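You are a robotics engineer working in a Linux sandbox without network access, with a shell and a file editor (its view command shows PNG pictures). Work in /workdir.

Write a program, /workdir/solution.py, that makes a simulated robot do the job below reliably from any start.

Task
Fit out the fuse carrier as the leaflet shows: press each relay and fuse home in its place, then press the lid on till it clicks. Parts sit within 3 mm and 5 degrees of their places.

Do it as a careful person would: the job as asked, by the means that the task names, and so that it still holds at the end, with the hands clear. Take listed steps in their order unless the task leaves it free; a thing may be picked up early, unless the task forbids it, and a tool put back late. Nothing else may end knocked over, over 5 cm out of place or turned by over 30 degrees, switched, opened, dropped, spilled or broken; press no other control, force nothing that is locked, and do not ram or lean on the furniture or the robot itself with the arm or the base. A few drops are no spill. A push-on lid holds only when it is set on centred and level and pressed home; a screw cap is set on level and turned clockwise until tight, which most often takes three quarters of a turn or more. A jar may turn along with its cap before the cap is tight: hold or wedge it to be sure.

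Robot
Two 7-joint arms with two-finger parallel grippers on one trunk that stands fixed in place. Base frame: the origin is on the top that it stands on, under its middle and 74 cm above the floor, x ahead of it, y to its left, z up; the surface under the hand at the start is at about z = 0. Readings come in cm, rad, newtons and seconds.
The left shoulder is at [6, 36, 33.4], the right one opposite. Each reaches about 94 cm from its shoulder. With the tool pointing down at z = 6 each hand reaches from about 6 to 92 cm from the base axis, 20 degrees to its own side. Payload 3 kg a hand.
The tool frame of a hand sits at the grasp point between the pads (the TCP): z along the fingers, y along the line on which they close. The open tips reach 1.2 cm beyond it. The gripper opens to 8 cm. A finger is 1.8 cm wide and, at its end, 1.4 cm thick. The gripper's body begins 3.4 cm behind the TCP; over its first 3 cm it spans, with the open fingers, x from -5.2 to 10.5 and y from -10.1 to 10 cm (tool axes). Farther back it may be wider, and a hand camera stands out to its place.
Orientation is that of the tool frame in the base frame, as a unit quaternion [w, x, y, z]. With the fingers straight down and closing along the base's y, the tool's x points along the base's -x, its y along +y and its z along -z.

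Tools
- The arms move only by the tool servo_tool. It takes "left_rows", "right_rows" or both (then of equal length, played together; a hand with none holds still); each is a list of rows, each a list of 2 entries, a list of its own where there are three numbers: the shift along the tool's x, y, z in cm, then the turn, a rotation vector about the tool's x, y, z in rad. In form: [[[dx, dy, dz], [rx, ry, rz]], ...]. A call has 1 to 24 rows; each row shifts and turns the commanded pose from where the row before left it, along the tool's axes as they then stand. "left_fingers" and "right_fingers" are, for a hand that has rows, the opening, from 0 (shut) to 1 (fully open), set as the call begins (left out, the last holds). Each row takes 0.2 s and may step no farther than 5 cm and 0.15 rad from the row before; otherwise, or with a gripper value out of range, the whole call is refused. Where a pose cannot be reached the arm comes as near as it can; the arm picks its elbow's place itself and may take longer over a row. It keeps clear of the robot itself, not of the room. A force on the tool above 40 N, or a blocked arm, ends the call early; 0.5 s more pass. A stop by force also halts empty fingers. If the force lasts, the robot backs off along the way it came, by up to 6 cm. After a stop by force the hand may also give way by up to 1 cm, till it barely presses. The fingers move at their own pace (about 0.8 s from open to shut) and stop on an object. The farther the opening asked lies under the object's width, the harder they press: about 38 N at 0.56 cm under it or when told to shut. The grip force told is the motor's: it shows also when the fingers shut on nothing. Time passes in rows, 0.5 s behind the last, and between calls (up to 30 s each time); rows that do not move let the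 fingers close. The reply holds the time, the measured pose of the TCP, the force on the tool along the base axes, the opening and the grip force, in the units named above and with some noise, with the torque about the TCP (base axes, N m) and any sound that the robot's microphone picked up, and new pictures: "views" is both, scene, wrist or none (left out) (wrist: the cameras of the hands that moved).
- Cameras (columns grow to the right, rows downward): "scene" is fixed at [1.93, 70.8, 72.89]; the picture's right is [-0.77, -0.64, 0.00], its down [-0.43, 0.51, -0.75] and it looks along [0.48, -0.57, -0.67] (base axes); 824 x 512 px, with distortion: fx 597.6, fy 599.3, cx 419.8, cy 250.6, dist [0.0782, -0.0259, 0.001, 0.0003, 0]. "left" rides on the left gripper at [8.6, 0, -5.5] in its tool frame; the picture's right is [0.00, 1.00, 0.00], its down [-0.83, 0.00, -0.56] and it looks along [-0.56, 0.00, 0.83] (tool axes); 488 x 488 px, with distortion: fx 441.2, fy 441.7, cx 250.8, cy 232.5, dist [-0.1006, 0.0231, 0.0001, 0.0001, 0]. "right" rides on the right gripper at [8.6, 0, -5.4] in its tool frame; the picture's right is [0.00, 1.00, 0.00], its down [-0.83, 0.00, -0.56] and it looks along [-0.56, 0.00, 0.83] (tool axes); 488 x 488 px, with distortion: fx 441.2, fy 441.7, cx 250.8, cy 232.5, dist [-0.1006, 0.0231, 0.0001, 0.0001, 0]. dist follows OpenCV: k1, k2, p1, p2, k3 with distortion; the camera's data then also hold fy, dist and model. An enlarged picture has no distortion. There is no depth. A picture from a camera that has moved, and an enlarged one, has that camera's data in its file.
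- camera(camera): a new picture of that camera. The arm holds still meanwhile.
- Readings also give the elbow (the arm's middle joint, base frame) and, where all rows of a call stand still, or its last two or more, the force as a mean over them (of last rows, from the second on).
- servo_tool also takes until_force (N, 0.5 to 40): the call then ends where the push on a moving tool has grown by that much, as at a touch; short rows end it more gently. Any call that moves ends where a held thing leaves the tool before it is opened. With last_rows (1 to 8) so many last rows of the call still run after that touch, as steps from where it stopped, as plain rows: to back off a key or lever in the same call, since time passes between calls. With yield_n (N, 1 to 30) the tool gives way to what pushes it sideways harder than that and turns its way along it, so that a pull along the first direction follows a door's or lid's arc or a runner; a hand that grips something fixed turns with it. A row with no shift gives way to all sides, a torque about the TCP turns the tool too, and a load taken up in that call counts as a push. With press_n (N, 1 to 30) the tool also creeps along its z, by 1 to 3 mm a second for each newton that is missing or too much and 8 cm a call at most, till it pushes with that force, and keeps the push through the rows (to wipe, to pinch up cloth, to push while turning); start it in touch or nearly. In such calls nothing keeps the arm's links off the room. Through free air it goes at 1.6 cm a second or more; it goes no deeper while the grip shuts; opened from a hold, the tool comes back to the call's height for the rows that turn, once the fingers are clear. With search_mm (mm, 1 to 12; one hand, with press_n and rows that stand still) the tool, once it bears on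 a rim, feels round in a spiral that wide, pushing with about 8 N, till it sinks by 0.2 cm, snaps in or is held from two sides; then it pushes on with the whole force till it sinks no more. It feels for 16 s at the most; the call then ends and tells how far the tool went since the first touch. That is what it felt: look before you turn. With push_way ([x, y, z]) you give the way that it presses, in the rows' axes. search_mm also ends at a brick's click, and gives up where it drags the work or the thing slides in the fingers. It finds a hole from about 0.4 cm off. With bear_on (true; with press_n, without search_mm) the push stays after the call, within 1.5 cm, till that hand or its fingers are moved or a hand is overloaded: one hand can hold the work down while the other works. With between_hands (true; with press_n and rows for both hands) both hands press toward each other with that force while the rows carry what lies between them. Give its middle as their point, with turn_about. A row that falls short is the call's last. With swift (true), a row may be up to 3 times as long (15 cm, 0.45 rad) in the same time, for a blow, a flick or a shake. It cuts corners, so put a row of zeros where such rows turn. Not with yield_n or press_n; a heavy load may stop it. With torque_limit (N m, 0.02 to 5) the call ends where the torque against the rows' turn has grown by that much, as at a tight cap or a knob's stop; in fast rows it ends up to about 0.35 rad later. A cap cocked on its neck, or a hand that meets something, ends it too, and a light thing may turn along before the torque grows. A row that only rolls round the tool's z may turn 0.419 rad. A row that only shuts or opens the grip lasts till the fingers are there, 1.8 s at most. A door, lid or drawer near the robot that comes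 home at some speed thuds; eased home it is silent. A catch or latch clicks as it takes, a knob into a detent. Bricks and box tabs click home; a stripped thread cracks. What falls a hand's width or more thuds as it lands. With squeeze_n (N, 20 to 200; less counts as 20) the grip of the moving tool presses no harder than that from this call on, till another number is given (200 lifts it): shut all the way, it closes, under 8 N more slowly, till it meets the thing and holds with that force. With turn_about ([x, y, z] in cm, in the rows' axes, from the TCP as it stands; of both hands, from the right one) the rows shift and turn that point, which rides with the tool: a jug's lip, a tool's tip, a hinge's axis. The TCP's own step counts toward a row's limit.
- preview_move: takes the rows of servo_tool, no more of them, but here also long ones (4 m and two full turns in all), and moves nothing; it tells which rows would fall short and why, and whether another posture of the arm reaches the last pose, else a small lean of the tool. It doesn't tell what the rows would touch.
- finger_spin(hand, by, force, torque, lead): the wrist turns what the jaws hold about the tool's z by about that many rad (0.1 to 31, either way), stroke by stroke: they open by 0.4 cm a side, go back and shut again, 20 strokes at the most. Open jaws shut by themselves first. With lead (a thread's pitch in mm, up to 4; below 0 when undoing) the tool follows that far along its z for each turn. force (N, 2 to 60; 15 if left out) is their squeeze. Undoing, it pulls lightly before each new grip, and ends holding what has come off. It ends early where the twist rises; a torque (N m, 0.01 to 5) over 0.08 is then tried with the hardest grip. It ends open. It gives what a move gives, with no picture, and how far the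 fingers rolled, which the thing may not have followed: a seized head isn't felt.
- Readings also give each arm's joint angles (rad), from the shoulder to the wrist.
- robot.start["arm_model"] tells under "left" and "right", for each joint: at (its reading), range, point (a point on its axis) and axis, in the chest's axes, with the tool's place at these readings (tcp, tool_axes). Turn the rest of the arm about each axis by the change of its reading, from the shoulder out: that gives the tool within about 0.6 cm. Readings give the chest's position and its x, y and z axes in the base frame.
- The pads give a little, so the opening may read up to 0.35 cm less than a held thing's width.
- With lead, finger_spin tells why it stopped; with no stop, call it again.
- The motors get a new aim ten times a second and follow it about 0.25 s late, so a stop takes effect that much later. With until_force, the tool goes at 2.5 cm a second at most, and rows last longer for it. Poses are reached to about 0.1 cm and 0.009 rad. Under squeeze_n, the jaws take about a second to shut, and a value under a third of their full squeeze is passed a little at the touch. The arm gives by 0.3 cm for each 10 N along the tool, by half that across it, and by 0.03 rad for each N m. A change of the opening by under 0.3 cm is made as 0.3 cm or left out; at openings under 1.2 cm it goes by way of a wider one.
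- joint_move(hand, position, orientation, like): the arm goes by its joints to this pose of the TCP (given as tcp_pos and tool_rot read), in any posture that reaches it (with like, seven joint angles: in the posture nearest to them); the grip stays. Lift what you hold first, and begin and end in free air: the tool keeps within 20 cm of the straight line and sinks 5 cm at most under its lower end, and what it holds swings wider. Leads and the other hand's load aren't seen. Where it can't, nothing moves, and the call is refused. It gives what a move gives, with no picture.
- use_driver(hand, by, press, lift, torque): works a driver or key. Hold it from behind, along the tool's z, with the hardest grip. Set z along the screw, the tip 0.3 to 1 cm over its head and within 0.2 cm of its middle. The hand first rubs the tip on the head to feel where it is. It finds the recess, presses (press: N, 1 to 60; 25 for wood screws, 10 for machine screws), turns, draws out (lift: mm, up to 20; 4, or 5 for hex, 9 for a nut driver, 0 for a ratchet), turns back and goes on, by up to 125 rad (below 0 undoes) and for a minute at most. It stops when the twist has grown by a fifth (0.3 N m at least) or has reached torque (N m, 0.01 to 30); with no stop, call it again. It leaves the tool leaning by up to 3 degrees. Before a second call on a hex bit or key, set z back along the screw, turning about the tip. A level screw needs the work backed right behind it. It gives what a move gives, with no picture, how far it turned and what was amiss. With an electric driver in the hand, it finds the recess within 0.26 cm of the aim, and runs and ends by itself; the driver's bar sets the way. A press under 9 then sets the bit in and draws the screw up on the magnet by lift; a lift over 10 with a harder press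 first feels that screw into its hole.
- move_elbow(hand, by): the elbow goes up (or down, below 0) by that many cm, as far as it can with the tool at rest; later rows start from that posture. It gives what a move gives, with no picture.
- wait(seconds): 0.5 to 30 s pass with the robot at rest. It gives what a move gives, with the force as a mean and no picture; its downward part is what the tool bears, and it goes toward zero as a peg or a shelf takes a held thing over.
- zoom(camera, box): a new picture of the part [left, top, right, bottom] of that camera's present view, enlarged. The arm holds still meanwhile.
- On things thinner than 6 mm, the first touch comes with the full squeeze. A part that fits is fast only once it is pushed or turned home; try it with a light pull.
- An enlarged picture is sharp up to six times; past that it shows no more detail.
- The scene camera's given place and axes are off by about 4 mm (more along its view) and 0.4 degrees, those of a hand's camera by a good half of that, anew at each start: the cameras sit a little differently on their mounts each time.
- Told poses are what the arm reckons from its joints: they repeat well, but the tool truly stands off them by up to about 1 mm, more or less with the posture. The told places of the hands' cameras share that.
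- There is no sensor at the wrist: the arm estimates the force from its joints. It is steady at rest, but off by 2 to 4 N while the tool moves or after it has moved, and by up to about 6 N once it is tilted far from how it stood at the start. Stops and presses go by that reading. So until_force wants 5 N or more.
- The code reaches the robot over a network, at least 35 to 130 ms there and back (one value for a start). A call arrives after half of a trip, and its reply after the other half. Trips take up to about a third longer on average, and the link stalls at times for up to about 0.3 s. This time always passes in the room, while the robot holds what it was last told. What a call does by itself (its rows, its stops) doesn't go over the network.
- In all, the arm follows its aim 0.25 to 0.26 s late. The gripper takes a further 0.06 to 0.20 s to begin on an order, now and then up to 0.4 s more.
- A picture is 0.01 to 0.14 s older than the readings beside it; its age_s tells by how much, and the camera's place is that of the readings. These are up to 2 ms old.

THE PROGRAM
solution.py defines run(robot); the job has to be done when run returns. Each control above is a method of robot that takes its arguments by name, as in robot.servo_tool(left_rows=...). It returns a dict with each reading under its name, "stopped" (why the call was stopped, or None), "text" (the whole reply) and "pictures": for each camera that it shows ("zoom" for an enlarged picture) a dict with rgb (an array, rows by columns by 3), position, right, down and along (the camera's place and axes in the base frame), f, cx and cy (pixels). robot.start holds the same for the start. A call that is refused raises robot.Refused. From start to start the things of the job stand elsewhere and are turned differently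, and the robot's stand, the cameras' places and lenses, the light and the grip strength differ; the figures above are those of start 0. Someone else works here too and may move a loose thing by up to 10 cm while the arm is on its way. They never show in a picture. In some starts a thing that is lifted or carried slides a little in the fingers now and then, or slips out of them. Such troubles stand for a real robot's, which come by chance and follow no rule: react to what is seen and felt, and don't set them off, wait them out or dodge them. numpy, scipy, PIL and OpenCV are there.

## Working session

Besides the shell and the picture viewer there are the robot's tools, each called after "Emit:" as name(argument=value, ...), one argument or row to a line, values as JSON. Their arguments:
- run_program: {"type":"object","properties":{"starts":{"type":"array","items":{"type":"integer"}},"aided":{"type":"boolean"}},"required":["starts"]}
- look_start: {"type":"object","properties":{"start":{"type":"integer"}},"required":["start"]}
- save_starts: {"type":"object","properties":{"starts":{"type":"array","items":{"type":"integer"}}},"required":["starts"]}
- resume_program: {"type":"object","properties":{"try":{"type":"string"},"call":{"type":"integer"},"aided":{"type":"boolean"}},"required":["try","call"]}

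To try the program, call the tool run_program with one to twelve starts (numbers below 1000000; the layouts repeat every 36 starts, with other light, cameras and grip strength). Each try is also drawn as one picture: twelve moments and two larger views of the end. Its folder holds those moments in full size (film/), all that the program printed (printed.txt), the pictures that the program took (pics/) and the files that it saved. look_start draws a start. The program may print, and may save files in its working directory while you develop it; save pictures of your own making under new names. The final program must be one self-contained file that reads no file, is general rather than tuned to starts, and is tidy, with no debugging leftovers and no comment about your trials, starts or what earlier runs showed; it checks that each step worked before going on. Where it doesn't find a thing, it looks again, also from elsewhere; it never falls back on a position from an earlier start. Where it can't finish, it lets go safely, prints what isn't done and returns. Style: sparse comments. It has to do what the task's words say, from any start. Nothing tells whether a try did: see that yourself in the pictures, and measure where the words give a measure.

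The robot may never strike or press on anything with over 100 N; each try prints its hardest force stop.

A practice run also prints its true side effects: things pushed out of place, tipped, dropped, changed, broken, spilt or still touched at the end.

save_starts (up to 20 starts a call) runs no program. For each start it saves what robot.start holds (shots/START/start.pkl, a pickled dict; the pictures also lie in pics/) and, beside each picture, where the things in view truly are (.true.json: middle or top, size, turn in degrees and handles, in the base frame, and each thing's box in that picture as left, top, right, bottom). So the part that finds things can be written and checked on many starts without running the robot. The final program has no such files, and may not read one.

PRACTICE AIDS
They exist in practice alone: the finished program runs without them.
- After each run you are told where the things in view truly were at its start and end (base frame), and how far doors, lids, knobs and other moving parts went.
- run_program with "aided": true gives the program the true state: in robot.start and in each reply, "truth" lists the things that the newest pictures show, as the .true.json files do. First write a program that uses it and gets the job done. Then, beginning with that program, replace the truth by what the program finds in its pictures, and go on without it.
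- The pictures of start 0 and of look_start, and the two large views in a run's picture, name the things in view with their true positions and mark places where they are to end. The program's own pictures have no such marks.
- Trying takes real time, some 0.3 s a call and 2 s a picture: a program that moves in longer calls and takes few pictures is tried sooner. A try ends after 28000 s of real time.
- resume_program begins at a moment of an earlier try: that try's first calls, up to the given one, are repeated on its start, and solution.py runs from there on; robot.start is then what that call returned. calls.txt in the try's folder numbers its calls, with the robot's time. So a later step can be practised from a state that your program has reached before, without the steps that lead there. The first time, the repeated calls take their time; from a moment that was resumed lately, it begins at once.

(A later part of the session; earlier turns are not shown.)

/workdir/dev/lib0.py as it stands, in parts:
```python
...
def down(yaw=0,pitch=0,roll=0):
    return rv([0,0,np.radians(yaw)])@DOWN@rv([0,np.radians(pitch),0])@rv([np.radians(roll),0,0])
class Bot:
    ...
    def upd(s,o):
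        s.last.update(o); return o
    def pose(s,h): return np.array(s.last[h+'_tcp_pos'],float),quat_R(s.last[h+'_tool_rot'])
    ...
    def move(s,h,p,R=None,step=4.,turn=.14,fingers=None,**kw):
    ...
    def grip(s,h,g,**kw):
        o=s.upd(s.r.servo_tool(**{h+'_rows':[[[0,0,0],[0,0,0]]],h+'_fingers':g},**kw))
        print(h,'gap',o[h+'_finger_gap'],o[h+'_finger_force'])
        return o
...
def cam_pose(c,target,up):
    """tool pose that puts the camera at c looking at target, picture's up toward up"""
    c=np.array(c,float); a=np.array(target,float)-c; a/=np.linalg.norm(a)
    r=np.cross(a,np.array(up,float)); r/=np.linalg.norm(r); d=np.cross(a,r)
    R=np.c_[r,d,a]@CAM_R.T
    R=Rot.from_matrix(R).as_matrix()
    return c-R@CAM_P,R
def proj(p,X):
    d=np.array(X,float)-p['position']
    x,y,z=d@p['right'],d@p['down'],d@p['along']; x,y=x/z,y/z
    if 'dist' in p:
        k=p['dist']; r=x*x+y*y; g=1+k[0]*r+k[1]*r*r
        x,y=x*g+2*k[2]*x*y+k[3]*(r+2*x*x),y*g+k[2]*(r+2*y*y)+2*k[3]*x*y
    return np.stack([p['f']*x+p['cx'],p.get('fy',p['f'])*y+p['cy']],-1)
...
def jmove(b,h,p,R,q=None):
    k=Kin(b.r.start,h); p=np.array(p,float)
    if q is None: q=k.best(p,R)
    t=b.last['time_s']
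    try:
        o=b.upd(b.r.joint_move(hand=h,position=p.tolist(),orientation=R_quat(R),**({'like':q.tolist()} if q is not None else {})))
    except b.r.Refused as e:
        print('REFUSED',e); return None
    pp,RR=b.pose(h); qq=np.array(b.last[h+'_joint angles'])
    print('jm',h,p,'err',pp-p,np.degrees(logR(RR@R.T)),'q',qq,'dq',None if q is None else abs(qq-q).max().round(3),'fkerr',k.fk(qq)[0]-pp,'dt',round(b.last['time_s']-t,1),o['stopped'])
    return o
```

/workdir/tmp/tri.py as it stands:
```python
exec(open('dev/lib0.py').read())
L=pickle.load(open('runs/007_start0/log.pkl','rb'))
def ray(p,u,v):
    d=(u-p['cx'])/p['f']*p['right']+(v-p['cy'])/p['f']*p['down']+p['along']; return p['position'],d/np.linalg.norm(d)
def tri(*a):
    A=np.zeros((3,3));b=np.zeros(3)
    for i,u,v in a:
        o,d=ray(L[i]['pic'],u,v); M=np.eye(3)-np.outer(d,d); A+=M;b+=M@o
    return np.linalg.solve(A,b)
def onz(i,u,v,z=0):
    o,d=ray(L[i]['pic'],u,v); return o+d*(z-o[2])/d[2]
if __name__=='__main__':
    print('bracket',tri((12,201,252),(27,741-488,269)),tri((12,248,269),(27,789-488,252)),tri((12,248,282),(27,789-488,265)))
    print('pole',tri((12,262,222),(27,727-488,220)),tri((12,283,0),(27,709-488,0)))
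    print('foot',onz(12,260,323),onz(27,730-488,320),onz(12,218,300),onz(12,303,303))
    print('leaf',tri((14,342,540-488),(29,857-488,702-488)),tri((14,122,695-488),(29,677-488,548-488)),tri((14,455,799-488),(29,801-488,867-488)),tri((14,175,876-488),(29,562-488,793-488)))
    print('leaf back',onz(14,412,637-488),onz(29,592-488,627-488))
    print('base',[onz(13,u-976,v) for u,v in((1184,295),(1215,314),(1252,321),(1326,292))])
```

View /workdir/tmp/a.png

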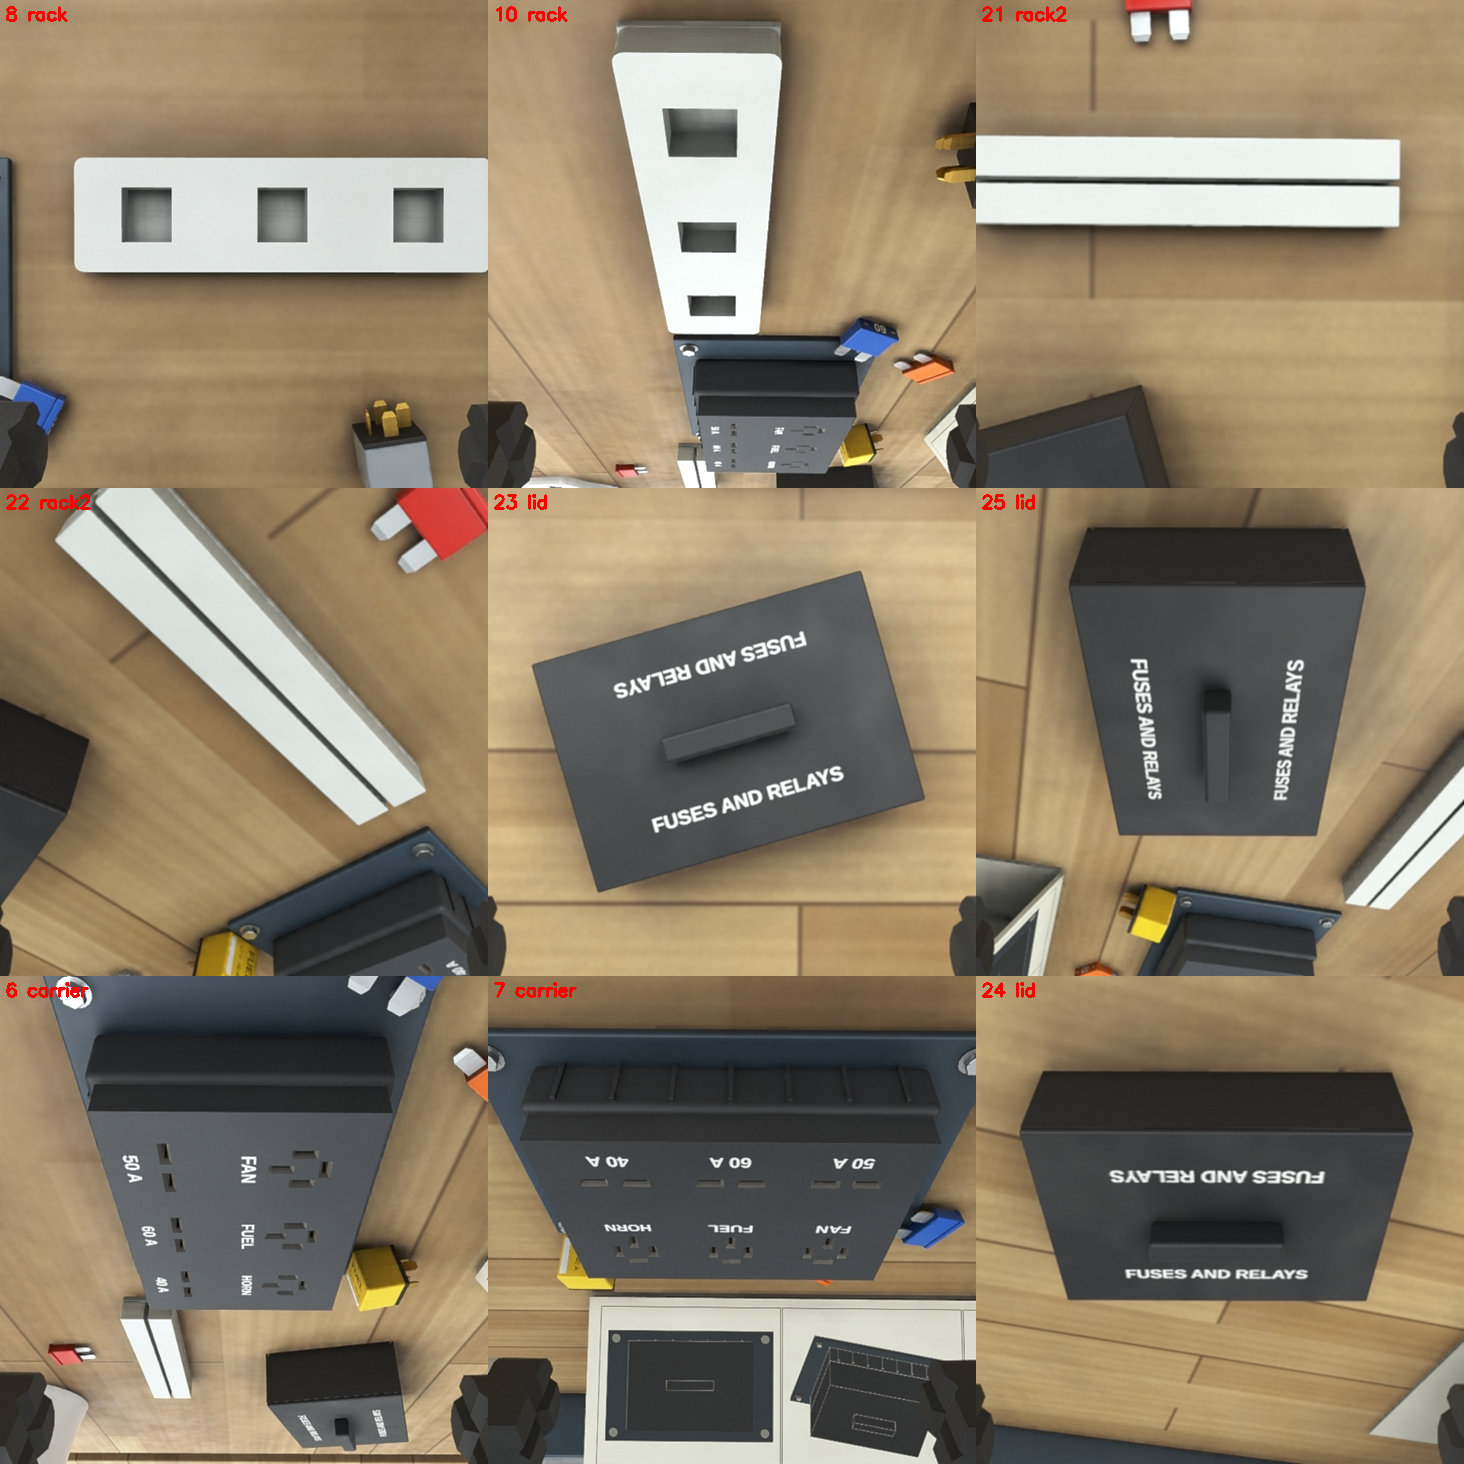

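```bash
cd /workdir; cat > tmp/tri2.py <<'E'
exec(open('tmp/tri.py').read().split("if __name__")[0])
o=lambda i,u,v:(i,u%488,v%488)
print('rack',tri(o(8,122,188),o(10,688,316)),tri(o(8,171,241),o(10,737,296)),tri(o(8,443,188),o(10,663,109)))
print('rack ends',onz(8,75,158,1.8),onz(8,75,272,1.8),onz(10,612-488,53,1.8),onz(10,781-488,53,1.8))
print('rack2',tri(o(21,1400,140),o(22,425,790)),tri(o(21,1399,226),o(22,359,824)), onz(22,55,540-488,1.6))
print('lid',tri(o(23,533,664),o(24,1021,1133)),tri(o(23,861,572),o(24,1413,1133)),tri(o(23,924,798),o(24,1366,1300)),tri(o(23,598,891),o(24,1068,1300)))
print('lid25',tri(o(23,533,664),o(25,1365,586)),tri(o(23,861,572),o(25,1316,835)))
print('handle',tri(o(23,663,740),o(24,1150,1243)),tri(o(23,790,703),o(24,1283,1243)),tri(o(23,796,724),o(24,1282,1260)))
print('lid foot',onz(24,1042-976,1073-976),onz(24,1391-976,1073-976))
print('carrier top',tri(o(6,89,1111),o(7,941,1142)),tri(o(6,392,1113),o(7,875,1280)),tri(o(6,333,1310),o(7,588,1279)))
E
python3 tmp/tri2.py
cat > dev/e5.py <<'E'
def touch(b,h,p,R,depth):
    b.move(h,p,R)
    o=b.move(h,np.array(p)-[0,0,depth],R,step=.15,until_force=6)
    o=b.upd(b.r.wait(seconds=.5)); print('   ',o[h+'_tcp_pos'],o[h+'_force'])
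    b.move(h,p,R)
def pv(b,h,p,R=None,step=.5):
    rows=b.rows(h,np.array(p,float),b.pose(h)[1] if R is None else R,step=step,turn=1)
    print('PV',h,b.pose(h)[0],'->',p,len(rows),b.r.preview_move(**{h+'_rows':rows[:24]})['text'])
def run(robot):
    b=Bot(robot)
    for h in ('left','right'): b.move(h,b.pose(h)[0]*[1,1,0]+[0,0,42])
    jmove(b,'right',[40,-55,36],down(0))
    jmove(b,'left',[30,10,34],down(0))
    b.grip('left',0)
    jmove(b,'left',[29,3,12],down(0))
    touch(b,'left',[29.5,1,6.5],down(0),2)
    b.move('left',[21,3,8]); touch(b,'left',[21,3,2.5],down(0),2)
    b.move('left',[21,3,8]);b.move('left',[26.5,-12,8]); touch(b,'left',[25,-12,4],down(0),2)
    b.move('left',[21,3,10])
    jmove(b,'left',[20,0,10],down(180))
    pv(b,'left',[8,0,10])
    b.move('left',[20,0,3],down(180)); pv(b,'left',[8,0,3])
    b.move('left',[20,0,14]); b.move('left',[10,15,14],down(180))
    pv(b,'left',[2,15,3],step=1)
    b.move('left',[20,0,14]); 
    jmove(b,'left',[25,-18,8],down(0))
    pv(b,'left',[13,-30,3],step=.8)
    jmove(b,'left',[30,10,34],down(0))
    jmove(b,'left',[40,55,36],down(0))
    jmove(b,'right',[30,-10,34],down(0))
    b.grip('right',0)
    jmove(b,'right',[29,3,12],down(0))
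    touch(b,'right',[29.5,1,6.5],down(0),2)
    b.move('right',[21,3,8]); touch(b,'right',[21,3,2.5],down(0),2)
    b.move('right',[21,3,8]);b.move('right',[26.5,21,8]); touch(b,'right',[27.5,21,4],down(0),2)
    b.grip('right',1)
    b.move('right',[20,21,8]); touch(b,'right',[20,15,2.5],down(0),2)
E
cat dev/lib0.py dev/e5.py > solution.py
```

```text
rack [24.886 19.256  1.663] [27.423 21.472  1.672] [24.98  33.831  1.694]
rack ends [23.51  17.173  1.8  ] [28.665 17.129  1.8  ] [23.777 36.062  1.8  ] [28.79  36.081  1.8  ]
rack2 [ 21.608 -11.582   1.636] [ 25.091 -11.581   1.623] [ 25.036 -29.359   1.6  ]
lid [ 36.426 -37.256   4.584] [ 32.289 -22.396   4.453] [ 42.566 -19.519   4.486] [ 46.783 -34.41    4.509]
lid25 [ 36.481 -37.291   4.245] [ 32.309 -22.299   4.317]
handle [ 39.857 -31.287   5.87 ] [ 38.268 -25.763   5.886] [ 39.17  -25.508   6.042]
lid foot [ 36.583 -37.433   0.   ] [ 32.301 -22.433   0.   ]
carrier top [24.913 10.435  4.396] [35.008 10.517  4.521] [35.119 -4.513  4.444]
```

Emit:
run_program(
  starts=[0],
  aided=true,
)

```text
start 0: the program ran to its end; ended at 93 s after 58 calls; force stops 0; side effects: none; picture: runs/008_start0/film.png
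truly, at the start (base frame, cm): green fan relay middle [34.0, 41.1, 1.4], turned -33.0 degrees; yellow fuel relay middle [38.8, -5.7, 1.5], turned 0.0 degrees; grey horn relay middle [36.6, 31.5, 1.4], turned 9.0 degrees; blue maxi fuse middle [35.3, 14.1, 0.8], turned 153.0 degrees; orange maxi fuse middle [40.4, 9.5, 0.4], turned 52.0 degrees; fuse carrier lid middle [39.6, -28.3, 3.1], turned 106.0 degrees; leaflet middle [55.0, 13.4, 13.3], turned -90.0 degrees
truly, at the end (base frame, cm): green fan relay middle [34.0, 41.1, 1.4], turned -33.0 degrees; yellow fuel relay middle [38.8, -5.7, 1.5], turned 0.0 degrees; grey horn relay middle [36.6, 31.5, 1.4], turned 9.0 degrees; blue maxi fuse middle [35.3, 14.1, 0.8], turned 153.0 degrees; orange maxi fuse middle [40.4, 9.5, 0.4], turned 52.0 degrees; fuse carrier lid middle [39.6, -28.3, 3.1], turned 106.0 degrees; leaflet middle [55.0, 13.4, 13.3], turned -90.0 degrees
 gap 0.0 t 70.4
STOP stopped in row 11 (right hand): the force on the tool changed by as much as was asked; the commanded pose now lies on the row's line, as far along as the tool got
right at [21.04  3.1   1.22] err [0.04 0.1  0.72] rot [ 0.115  0.229 -0.115] q [ 1.065  0.417  0.086  2.602 -0.241  0.127  1.382] F [0.3, 0.5, -0.7] gap 0.0 t 73.3
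    [21.05, 3.1, 1.22] [0.0, 0.6, -0.3]
right at [20.98  2.89  2.48] err [-0.02 -0.11 -0.02] rot [ 0.115  0.229 -0.115] q [ 1.044  0.372  0.108  2.621 -0.227  0.154  1.372] F [-0.6, 0.3, -0.7] gap 0.0 t 75.2
right at [20.99  3.02  8.03] err [-0.01  0.02  0.03] rot [ 0.114  0.    -0.115] q [ 0.958  0.187  0.218  2.662 -0.12   0.298  1.292] F [-0.2, -0.2, -0.5] gap 0.0 t 76.2
right at [26.35 21.01  7.91] err [-0.15  0.01 -0.09] rot [-0.229 -0.229  0.115] q [ 1.045  0.56   0.182  2.    -0.171  0.597  1.344] F [1.0, -0.7, -1.6] gap 0.0 t 78.6
right at [27.47 20.98  4.  ] err [-0.03 -0.02  0.  ] rot [0.    0.    0.344] q [ 1.044  0.654  0.161  1.963 -0.19   0.539  1.332] F [-0.5, -0.7, -0.3] gap 0.0 t 79.8
STOP stopped in row 11 (right hand): the force on the tool changed by as much as was asked; the commanded pose now lies on the row's line, as far along as the tool got
right at [27.5  21.02  2.9 ] err [0.   0.02 0.9 ] rot [ 0.     0.    -0.115] q [ 1.051  0.681  0.154  1.953 -0.194  0.524  1.34 ] F [-0.2, -0.4, 0.8] gap 0.0 t 82.6
    [27.51, 21.03, 2.9] [0.0, 0.1, 0.2]
right at [27.46 20.95  3.97] err [-0.04 -0.05 -0.03] rot [ 0.     0.    -0.115] q [ 1.045  0.653  0.159  1.965 -0.188  0.538  1.337] F [1.2, 1.4, -2.4] gap 0.0 t 84.5
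right gap 7.99 0.1
right at [20.04 20.97  8.11] err [ 0.04 -0.03  0.11] rot [-0.    -0.229  0.   ] q [ 1.134  0.517  0.19   2.073 -0.176  0.564  1.452] F [0.7, -0.2, -1.2] gap 7.99 t 87.1
right at [19.98 14.98  2.42] err [-0.02 -0.02 -0.08] rot [0.115 0.    0.344] q [ 1.124  0.543  0.15   2.255 -0.22   0.356  1.452] F [0.5, -0.3, -0.2] gap 7.99 t 88.4
STOP stopped in row 11 (right hand): the force on the tool changed by as much as was asked; the commanded pose now lies on the row's line, as far along as the tool got
right at [20.01 15.06  1.21] err [0.01 0.06 0.71] rot [ 0.     0.115 -0.115] q [ 1.136  0.576  0.138  2.239 -0.225  0.34   1.464] F [-0.4, -1.1, 0.5] gap 7.99 t 91.2
    [20.01, 15.06, 1.21] [-0.3, -0.9, 0.3]
right at [19.94 14.88  2.46] err [-0.06 -0.12 -0.04] rot [-0.115  0.115 -0.115] q [ 1.126  0.539  0.148  2.257 -0.216  0.36   1.459] F [-0.7, -0.3, -0.3] gap 7.99 t 93.2
```

```bash
cd /workdir; grep -E "^    |PV|REF" runs/008_start0/printed.txt | cut -c1-600; grep -B3 -A1 "^    " runs/008_start0/printed.txt | cut -c1-150 | head -12
```

```text
    [29.51, 0.97, 5.6] [0.6, -1.6, 0.3]
    [20.94, 2.96, 1.21] [0.8, 0.3, 0.9]
    [25.04, -11.96, 3.03] [-0.4, 0.4, 1.2]
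PV left [20.01  0.04 10.03] -> [8, 0, 10] 25 every row is in reach
PV left [19.99 -0.04  2.94] -> [8, 0, 3] 24 left hand would fall short: row 24 (row 24: the arm would meet the robot's body; short by 0.5 cm and 0.0 rad; no clear posture reaches the last pose from here; it does with the tool turned by [-0.192, 0.192, 0.0] rad about the base axes)
PV left [13.04 10.58 14.02] -> [2, 15, 3] 17 left hand would fall short: row 2, 3, 4, 5, 6, 7, 8, 10, 12, 14 (row 2: joint 4 at its end (1 is at the shoulder); short by 0.4 cm and 0.0 rad; another posture of the arm reaches the last pose)
PV left [ 25.02 -18.02   8.04] -> [13, -30, 3] 23 left hand would fall short: row 14, 15, 16, 17, 18, 19, 20, 21, 22, 23 (row 14: the arm would meet the robot's body; short by 0.8 cm and 0.0 rad; no clear posture reaches the last pose from here)
    [29.5, 1.08, 5.62] [-0.5, 0.3, -0.5]
    [21.05, 3.1, 1.22] [0.0, 0.6, -0.3]
    [27.51, 21.03, 2.9] [0.0, 0.1, 0.2]
    [20.01, 15.06, 1.21] [-0.3, -0.9, 0.3]
left at [29.44  1.02  6.42] err [-0.06  0.02 -0.08] rot [-0.115  0.344  0.344] q [-0.831 -0.703  1.997  2.532  1.222  0.684  0.15 ] F [0.1, -0.3, 1.2]
STOP stopped in row 9 (left hand): the force on the tool changed by as much as was asked; the commanded pose now lies on the row's line, as far along 
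left at [29.51  0.97  5.6 ] err [ 0.01 -0.03  1.1 ] rot [0.115 0.    0.229] q [-0.853 -0.723  2.032  2.52   1.246  0.674  0.14 ] F [0.9, -1.3, 0.2] ga
    [29.51, 0.97, 5.6] [0.6, -1.6, 0.3]
left at [29.6   1.08  6.47] err [ 0.1   0.08 -0.03] rot [ 0.115 -0.115 -0.344] q [-0.829 -0.707  1.997  2.532  1.218  0.681  0.145] F [0.0, -0.7, -0.9
--
left at [20.99  2.95  2.58] err [-0.01 -0.05  0.08] rot [-0.115 -0.115 -0.229] q [-0.689 -0.681  2.142  2.646  1.442  0.562  0.152] F [1.1, 0.0, 1.6] 
STOP stopped in row 12 (left hand): the force on the tool changed by as much as was asked; the commanded pose now lies on the row's line, as far along
left at [20.94  2.96  1.21] err [-0.06 -0.04  0.71] rot [0.229 0.344 0.115] q [-0.752 -0.702  2.21   2.621  1.478  0.553  0.127] F [1.1, 0.2, 0.8] gap
    [20.94, 2.96, 1.21] [0.8, 0.3, 0.9]
left at [21.02  3.02  2.42] err [ 0.02  0.02 -0.08] rot [-0.229  0.     0.115] q [-0.714 -0.665  2.164  2.646  1.44   0.541  0.15 ] F [-0.1, 0.9, -1.6
--
```

```bash
cd /workdir
cat > dev/e6.py <<'E'
import json
def run(robot):
    b=Bot(robot); tags=[]; T={}
    rows={h+'_rows':[[[0,0,-(40-b.pose(h)[0][2])/4],[0,0,0]]]*4 for h in('left','right')}
    b.upd(robot.servo_tool(**rows))
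    def pic(h,tag,box):
        o=robot.zoom(camera=h,box=box); p=o['pictures']['zoom']
        for t in o['truth']: T[t['name']]=t
        tags.append(dict(tag=tag,cam=h,R=b.last[h+'_tool_rot'],p=b.last[h+'_tcp_pos'],gap=b.last[h+'_finger_gap'],names=[t['name'] for t in o['truth']]))
        return p,o['truth']
    for h,o,s in (('left','right',1),('right','left',-1)):
        jmove(b,o,[30,-s*66,42],down(-s*50))
        for c,t in (([30,4,46],[36,6,0]),([24,20,46],[20,20,0]),([30,36,44],[33,38,0])):
            c=np.array(c)*[1,s,1]; t=np.array(t)*[1,s,1]
            jmove(b,h,*cam_pose(c,t,[-1,0,0]))
            p,tr=pic(h,'full',[0,0,488,488])
            p=dict(p,dist=robot.start['pictures'][h]['dist'],**{k:robot.start['pictures'][h][k] for k in('f','cx','cy')})
            for x in tr:
                if 'relay' in x['name'] or 'maxi' in x['name']:
                    u=proj(p,x['centre']); w=42
                    if w<u[0]<488-w and w<u[1]<488-w:
                        pic(h,x['name'],[int(u[0]-w),int(u[1]-w),int(u[0]+w),int(u[1]+w)])
    json.dump(dict(tags=tags,truth=T),open('tags.json','w'))
E
cat dev/lib0.py dev/e6.py | sed "s/    print('jm'/    0 and print('jm'/" > solution.py
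```

```text
(no output)
```

Emit:
run_program(
  starts=[0,1,2],
  aided=true,
)

```text
start 0: the program ran to its end; ended at 21 s after 29 calls; force stops 0; side effects: none; picture: runs/009_start0/film.png
truly, at the start (base frame, cm): green fan relay middle [34.0, 41.1, 1.4], turned -33.0 degrees; yellow fuel relay middle [38.8, -5.7, 1.5], turned 0.0 degrees; grey horn relay middle [36.6, 31.5, 1.4], turned 9.0 degrees; blue maxi fuse middle [35.3, 14.1, 0.8], turned 153.0 degrees; orange maxi fuse middle [40.4, 9.5, 0.4], turned 52.0 degrees; fuse carrier lid middle [39.6, -28.3, 3.1], turned 106.0 degrees; leaflet middle [55.0, 13.4, 13.3], turned -90.0 degrees
truly, at the end (base frame, cm): green fan relay middle [34.0, 41.1, 1.4], turned -33.0 degrees; yellow fuel relay middle [38.8, -5.7, 1.5], turned 0.0 degrees; grey horn relay middle [36.6, 31.5, 1.4], turned 9.0 degrees; red maxi fuse middle [15.4, -21.6, 0.4], turned -87.0 degrees; blue maxi fuse middle [35.3, 14.1, 0.8], turned 153.0 degrees; orange maxi fuse middle [40.4, 9.5, 0.4], turned 52.0 degrees; fuse carrier lid middle [39.6, -28.3, 3.1], turned 106.0 degrees

start 1: the program ran to its end; ended at 21 s after 29 calls; force stops 0; side effects: none; picture: runs/009_start1/film.png
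truly, at the start (base frame, cm): green fan relay middle [31.4, 35.2, 1.4], turned -74.0 degrees; yellow fuel relay middle [25.4, 14.5, 1.8], turned 90.0 degrees; grey horn relay middle [10.0, 15.4, 1.4], turned 21.0 degrees; blue maxi fuse middle [18.3, -0.5, 0.4], turned 162.0 degrees; orange maxi fuse middle [37.7, -7.3, 0.7], turned 5.0 degrees; fuse carrier lid middle [48.6, -23.0, 3.1], turned -60.0 degrees; leaflet middle [47.6, 18.0, 13.3], turned -86.0 degrees
truly, at the end (base frame, cm): green fan relay middle [31.4, 35.2, 1.4], turned -74.0 degrees; yellow fuel relay middle [25.4, 14.5, 1.8], turned 90.0 degrees; grey horn relay middle [10.0, 15.4, 1.4], turned 21.0 degrees; fuse carrier lid middle [48.6, -23.0, 3.1], turned -60.0 degrees

start 2: the program ran to its end; ended at 16 s after 26 calls; force stops 0; side effects: none; picture: runs/009_start2/film.png
truly, at the start (base frame, cm): green fan relay middle [14.3, 4.7, 1.4], turned -93.0 degrees; yellow fuel relay middle [29.9, 18.7, 1.4], turned -86.0 degrees; grey horn relay middle [0.7, 18.1, 1.4], turned 128.0 degrees; red maxi fuse middle [16.2, -14.1, 0.4], turned -146.0 degrees; blue maxi fuse middle [32.5, -40.2, 0.4], turned 122.0 degrees; orange maxi fuse middle [28.6, -11.7, 0.9], turned 83.0 degrees; fuse carrier lid middle [36.6, -24.2, 3.1], turned -22.0 degrees; leaflet middle [48.8, 13.0, 13.3], turned -73.0 degrees
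truly, at the end (base frame, cm): green fan relay middle [14.3, 4.7, 1.4], turned -93.0 degrees; yellow fuel relay middle [29.9, 18.7, 1.4], turned -86.0 degrees; grey horn relay middle [0.7, 18.1, 1.4], turned 128.0 degrees; red maxi fuse middle [16.2, -14.1, 0.4], turned -146.0 degrees; blue maxi fuse middle [32.5, -40.2, 0.4], turned 122.0 degrees; orange maxi fuse middle [28.6, -11.7, 0.9], turned 83.0 degrees; fuse carrier lid middle [36.6, -24.2, 3.1], turned -22.0 degrees
```

```bash
cd /workdir; ls runs; ls runs/*start2/pics | head -20; df -h . | tail -1
```

```text
002_start1
004_start0
005_start0
006_start15
007_start0
008_start0
009_start0
009_start1
009_start2
000_left.json
000_left.png
000_right.json
000_right.png
000_scene.json
000_scene.png
004_zoom.json
004_zoom.png
005_zoom.json
005_zoom.png
006_zoom.json
006_zoom.png
009_zoom.json
009_zoom.png
010_zoom.json
010_zoom.png
011_zoom.json
011_zoom.png
012_zoom.json
012_zoom.png
/dev/vda        252G  1.7G   80G   3% /
```

Emit:
run_program(
  starts=[3,4,5,6,7,8,9,10,11,12,13],
  aided=true,
)

```text
start 3: the program ran to its end; ended at 19 s after 27 calls; force stops 0; side effects: none; picture: runs/010_start3/film.png
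truly, at the start (base frame, cm): green fan relay middle [28.7, 7.5, 1.4], turned 16.0 degrees; yellow fuel relay middle [27.3, -22.6, 1.9], turned -90.0 degrees; grey horn relay middle [11.7, -10.7, 1.4], turned -111.0 degrees; red maxi fuse middle [11.1, -20.9, 0.4], turned 108.0 degrees; blue maxi fuse middle [10.6, 2.8, 0.4], turned -69.0 degrees; orange maxi fuse middle [33.9, -23.1, 0.4], turned 88.0 degrees; fuse carrier lid middle [31.0, -35.5, 3.1], turned -90.0 degrees; leaflet middle [51.5, -7.7, 13.3], turned -79.0 degrees
truly, at the end (base frame, cm): yellow fuel relay middle [27.3, -22.6, 1.9], turned -90.0 degrees; grey horn relay middle [11.7, -10.7, 1.4], turned -111.0 degrees; red maxi fuse middle [11.1, -20.9, 0.4], turned 108.0 degrees; blue maxi fuse middle [10.6, 2.8, 0.4], turned -69.0 degrees; orange maxi fuse middle [33.9, -23.1, 0.4], turned 88.0 degrees; fuse carrier lid middle [31.0, -35.5, 3.1], turned -90.0 degrees; leaflet middle [51.5, -7.7, 13.3], turned -79.0 degrees

start 4: the program ran to its end; ended at 16 s after 24 calls; force stops 0; side effects: none; picture: runs/010_start4/film.png
truly, at the start (base frame, cm): green fan relay middle [10.8, 17.1, 1.4], turned 153.0 degrees; yellow fuel relay middle [10.1, 0.5, 1.4], turned -113.0 degrees; grey horn relay middle [31.6, 18.1, 1.4], turned -79.0 degrees; red maxi fuse middle [13.7, -13.1, 0.4], turned -109.0 degrees; blue maxi fuse middle [47.1, -17.3, 0.4], turned -133.0 degrees; orange maxi fuse middle [2.6, -19.1, 0.4], turned 169.0 degrees; fuse carrier lid middle [27.7, -25.1, 3.1], turned -80.0 degrees; leaflet middle [45.9, 19.0, 13.3], turned -93.0 degrees
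truly, at the end (base frame, cm): green fan relay middle [10.8, 17.1, 1.4], turned 153.0 degrees; yellow fuel relay middle [10.1, 0.5, 1.4], turned -113.0 degrees; grey horn relay middle [31.6, 18.1, 1.4], turned -79.0 degrees; red maxi fuse middle [13.7, -13.1, 0.4], turned -109.0 degrees; blue maxi fuse middle [47.1, -17.3, 0.4], turned -133.0 degrees; orange maxi fuse middle [2.6, -19.1, 0.4], turned 169.0 degrees; fuse carrier lid middle [27.7, -25.1, 3.1], turned -80.0 degrees

start 5: the program ran to its end; ended at 20 s after 28 calls; force stops 0; side effects: none; picture: runs/010_start5/film.png
truly, at the start (base frame, cm): green fan relay middle [27.8, 3.2, 1.9], turned 150.0 degrees; yellow fuel relay middle [41.6, 8.8, 1.4], turned -132.0 degrees; grey horn relay middle [33.7, 13.7, 1.4], turned -32.0 degrees; red maxi fuse middle [12.2, -14.9, 0.4], turned 173.0 degrees; blue maxi fuse middle [28.6, -21.3, 0.4], turned 40.0 degrees; orange maxi fuse middle [12.9, -25.5, 0.4], turned -114.0 degrees; fuse carrier lid middle [42.8, -33.7, 3.1], turned 163.0 degrees; leaflet middle [57.0, 1.9, 13.3], turned -85.0 degrees
truly, at the end (base frame, cm): green fan relay middle [27.8, 3.2, 1.9], turned 150.0 degrees; red maxi fuse middle [12.2, -14.9, 0.4], turned 173.0 degrees; blue maxi fuse middle [28.6, -21.3, 0.4], turned 40.0 degrees; orange maxi fuse middle [12.9, -25.5, 0.4], turned -114.0 degrees; fuse carrier lid middle [42.8, -33.7, 3.1], turned 163.0 degrees

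start 6: the program ran to its end; ended at 18 s after 26 calls; force stops 0; side effects: none; picture: runs/010_start6/film.png
truly, at the start (base frame, cm): green fan relay middle [41.4, 7.4, 1.4], turned 85.0 degrees; yellow fuel relay middle [39.8, -1.5, 1.4], turned 134.0 degrees; grey horn relay middle [11.3, 18.7, 1.4], turned 9.0 degrees; red maxi fuse middle [42.2, -13.8, 0.4], turned -127.0 degrees; blue maxi fuse middle [48.2, -32.4, 0.4], turned 72.0 degrees; fuse carrier lid middle [33.5, -34.2, 3.1], turned -87.0 degrees; leaflet middle [57.7, -5.3, 13.3], turned -84.0 degrees
truly, at the end (base frame, cm): green fan relay middle [41.4, 7.4, 1.4], turned 85.0 degrees; yellow fuel relay middle [39.8, -1.5, 1.4], turned 134.0 degrees; grey horn relay middle [11.3, 18.7, 1.4], turned 9.0 degrees; red maxi fuse middle [42.2, -13.8, 0.4], turned -127.0 degrees; blue maxi fuse middle [48.2, -32.4, 0.4], turned 72.0 degrees; fuse carrier lid middle [33.5, -34.2, 3.1], turned -87.0 degrees

start 7: the program ran to its end; ended at 18 s after 26 calls; force stops 0; side effects: none; picture: runs/010_start7/film.png
truly, at the start (base frame, cm): green fan relay middle [12.5, -20.2, 1.8], turned -180.0 degrees; yellow fuel relay middle [24.1, 7.6, 1.4], turned -9.0 degrees; grey horn relay middle [25.5, 2.0, 1.4], turned -106.0 degrees; red maxi fuse middle [23.7, -28.7, 0.4], turned 31.0 degrees; blue maxi fuse middle [6.2, -10.1, 0.4], turned 60.0 degrees; orange maxi fuse middle [1.7, -19.4, 0.4], turned 124.0 degrees; fuse carrier lid middle [36.4, -44.1, 3.1], turned -39.0 degrees; leaflet middle [43.7, -2.5, 13.3], turned -105.0 degrees
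truly, at the end (base frame, cm): green fan relay middle [12.5, -20.2, 1.8], turned -180.0 degrees; yellow fuel relay middle [24.1, 7.6, 1.4], turned -9.0 degrees; grey horn relay middle [25.5, 2.0, 1.4], turned -106.0 degrees; red maxi fuse middle [23.7, -28.7, 0.4], turned 31.0 degrees; blue maxi fuse middle [6.2, -10.1, 0.4], turned 60.0 degrees; orange maxi fuse middle [1.7, -19.4, 0.4], turned 124.0 degrees; fuse carrier lid middle [36.4, -44.1, 3.1], turned -39.0 degrees; leaflet middle [43.7, -2.5, 13.3], turned -105.0 degrees

start 8: the program ran to its end; ended at 18 s after 25 calls; force stops 0; side effects: none; picture: runs/010_start8/film.png
truly, at the start (base frame, cm): green fan relay middle [13.6, -9.7, 1.4], turned 122.0 degrees; yellow fuel relay middle [38.5, 34.1, 1.4], turned -43.0 degrees; grey horn relay middle [10.9, 16.5, 1.4], turned -60.0 degrees; red maxi fuse middle [15.4, -15.2, 0.4], turned 28.0 degrees; blue maxi fuse middle [13.3, -0.4, 0.4], turned 127.0 degrees; orange maxi fuse middle [21.4, -12.4, 0.4], turned 88.0 degrees; fuse carrier lid middle [41.1, -31.2, 3.1], turned -71.0 degrees; leaflet middle [54.8, 4.7, 13.3], turned -94.0 degrees
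truly, at the end (base frame, cm): green fan relay middle [13.6, -9.7, 1.4], turned 122.0 degrees; yellow fuel relay middle [38.5, 34.1, 1.4], turned -43.0 degrees; grey horn relay middle [10.9, 16.5, 1.4], turned -60.0 degrees; red maxi fuse middle [15.4, -15.2, 0.4], turned 28.0 degrees; blue maxi fuse middle [13.3, -0.4, 0.4], turned 127.0 degrees; orange maxi fuse middle [21.4, -12.4, 0.4], turned 88.0 degrees; fuse carrier lid middle [41.1, -31.2, 3.1], turned -71.0 degrees

start 9: the program ran to its end; ended at 20 s after 27 calls; force stops 0; side effects: none; picture: runs/010_start9/film.png
truly, at the start (base frame, cm): green fan relay middle [17.9, 10.1, 1.4], turned -162.0 degrees; yellow fuel relay middle [13.4, -7.0, 1.4], turned 139.0 degrees; grey horn relay middle [6.3, 15.8, 1.4], turned 163.0 degrees; red maxi fuse middle [15.5, -24.6, 0.4], turned 51.0 degrees; blue maxi fuse middle [32.6, 4.8, 0.6], turned -40.0 degrees; orange maxi fuse middle [17.2, -40.8, 0.4], turned -22.0 degrees; fuse carrier lid middle [48.9, -29.0, 3.1], turned 143.0 degrees; leaflet middle [52.3, 5.2, 13.3], turned -105.0 degrees
truly, at the end (base frame, cm): green fan relay middle [17.9, 10.1, 1.4], turned -162.0 degrees; yellow fuel relay middle [13.4, -7.0, 1.4], turned 139.0 degrees; grey horn relay middle [6.3, 15.8, 1.4], turned 163.0 degrees; red maxi fuse middle [15.5, -24.6, 0.4], turned 51.0 degrees; blue maxi fuse middle [32.6, 4.8, 0.6], turned -40.0 degrees; orange maxi fuse middle [17.2, -40.8, 0.4], turned -22.0 degrees; fuse carrier lid middle [48.9, -29.0, 3.1], turned 143.0 degrees

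start 10: the program ran to its end; ended at 22 s after 27 calls; force stops 0; side effects: none; picture: runs/010_start10/film.png
truly, at the start (base frame, cm): green fan relay middle [39.7, 22.8, 1.4], turned -176.0 degrees; yellow fuel relay middle [42.3, -6.6, 1.4], turned 170.0 degrees; grey horn relay middle [28.8, 12.6, 1.9], turned -25.0 degrees; blue maxi fuse middle [14.3, -2.8, 0.4], turned 122.0 degrees; fuse carrier lid middle [39.5, -26.2, 3.1], turned 20.0 degrees; leaflet middle [57.7, 14.4, 13.3], turned -91.0 degrees
truly, at the end (base frame, cm): green fan relay middle [39.7, 22.8, 1.4], turned -176.0 degrees; yellow fuel relay middle [42.3, -6.6, 1.4], turned 170.0 degrees; grey horn relay middle [28.8, 12.6, 1.9], turned -25.0 degrees; red maxi fuse middle [28.3, -40.0, 0.4], turned -87.0 degrees; orange maxi fuse middle [10.7, -11.3, 0.4], turned -6.0 degrees; fuse carrier lid middle [39.5, -26.2, 3.1], turned 20.0 degrees

start 11: the program ran to its end; ended at 18 s after 30 calls; force stops 0; side effects: none; picture: runs/010_start11/film.png
truly, at the start (base frame, cm): green fan relay middle [37.5, -3.4, 1.8], turned 0.0 degrees; yellow fuel relay middle [34.8, 15.4, 1.4], turned 104.0 degrees; grey horn relay middle [19.0, 14.2, 1.4], turned -9.0 degrees; red maxi fuse middle [31.3, -20.9, 0.4], turned 0.0 degrees; blue maxi fuse middle [18.5, -17.8, 0.4], turned -133.0 degrees; orange maxi fuse middle [16.9, -27.4, 0.4], turned -86.0 degrees; fuse carrier lid middle [39.8, -34.0, 3.1], turned -6.0 degrees; leaflet middle [53.9, 3.2, 13.3], turned -78.0 degrees
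truly, at the end (base frame, cm): green fan relay middle [37.5, -3.4, 1.8], turned 0.0 degrees; yellow fuel relay middle [34.8, 15.4, 1.4], turned 104.0 degrees; grey horn relay middle [19.0, 14.2, 1.4], turned -9.0 degrees; red maxi fuse middle [31.3, -20.9, 0.4], turned 0.0 degrees; blue maxi fuse middle [18.5, -17.8, 0.4], turned -133.0 degrees; orange maxi fuse middle [16.9, -27.4, 0.4], turned -86.0 degrees; fuse carrier lid middle [39.8, -34.0, 3.1], turned -6.0 degrees

start 12: the program ran to its end; ended at 20 s after 28 calls; force stops 0; side effects: none; picture: runs/010_start12/film.png
truly, at the start (base frame, cm): green fan relay middle [16.8, 6.5, 1.4], turned -109.0 degrees; yellow fuel relay middle [36.0, 36.4, 1.4], turned -125.0 degrees; grey horn relay middle [39.9, 21.9, 1.4], turned -157.0 degrees; red maxi fuse middle [29.3, -36.0, 0.4], turned -149.0 degrees; orange maxi fuse middle [38.8, -1.4, 0.4], turned 45.0 degrees; fuse carrier lid middle [36.6, -20.5, 3.1], turned -2.0 degrees; leaflet middle [58.7, 0.7, 13.3], turned -91.0 degrees
truly, at the end (base frame, cm): green fan relay middle [16.8, 6.5, 1.4], turned -109.0 degrees; yellow fuel relay middle [36.0, 36.4, 1.4], turned -125.0 degrees; grey horn relay middle [39.9, 21.9, 1.4], turned -157.0 degrees; red maxi fuse middle [29.3, -36.0, 0.4], turned -149.0 degrees; orange maxi fuse middle [38.8, -1.4, 0.4], turned 45.0 degrees; fuse carrier lid middle [36.6, -20.5, 3.1], turned -2.0 degrees

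start 13: the program ran to its end; ended at 18 s after 29 calls; force stops 0; side effects: none; picture: runs/010_start13/film.png
truly, at the start (base frame, cm): green fan relay middle [36.8, 28.1, 1.4], turned -85.0 degrees; yellow fuel relay middle [33.5, 37.9, 1.4], turned 111.0 degrees; grey horn relay middle [36.1, 18.2, 1.4], turned 70.0 degrees; blue maxi fuse middle [35.4, -17.3, 0.4], turned 90.0 degrees; fuse carrier lid middle [47.3, -21.1, 3.1], turned 100.0 degrees; leaflet middle [54.6, 14.5, 13.3], turned -79.0 degrees
truly, at the end (base frame, cm): green fan relay middle [36.8, 28.1, 1.4], turned -85.0 degrees; yellow fuel relay middle [33.5, 37.9, 1.4], turned 111.0 degrees; grey horn relay middle [36.1, 18.2, 1.4], turned 70.0 degrees; red maxi fuse middle [25.5, -8.9, 0.6], turned 121.0 degrees; blue maxi fuse middle [35.4, -17.3, 0.4], turned 90.0 degrees; fuse carrier lid middle [47.3, -21.1, 3.1], turned 100.0 degrees
```

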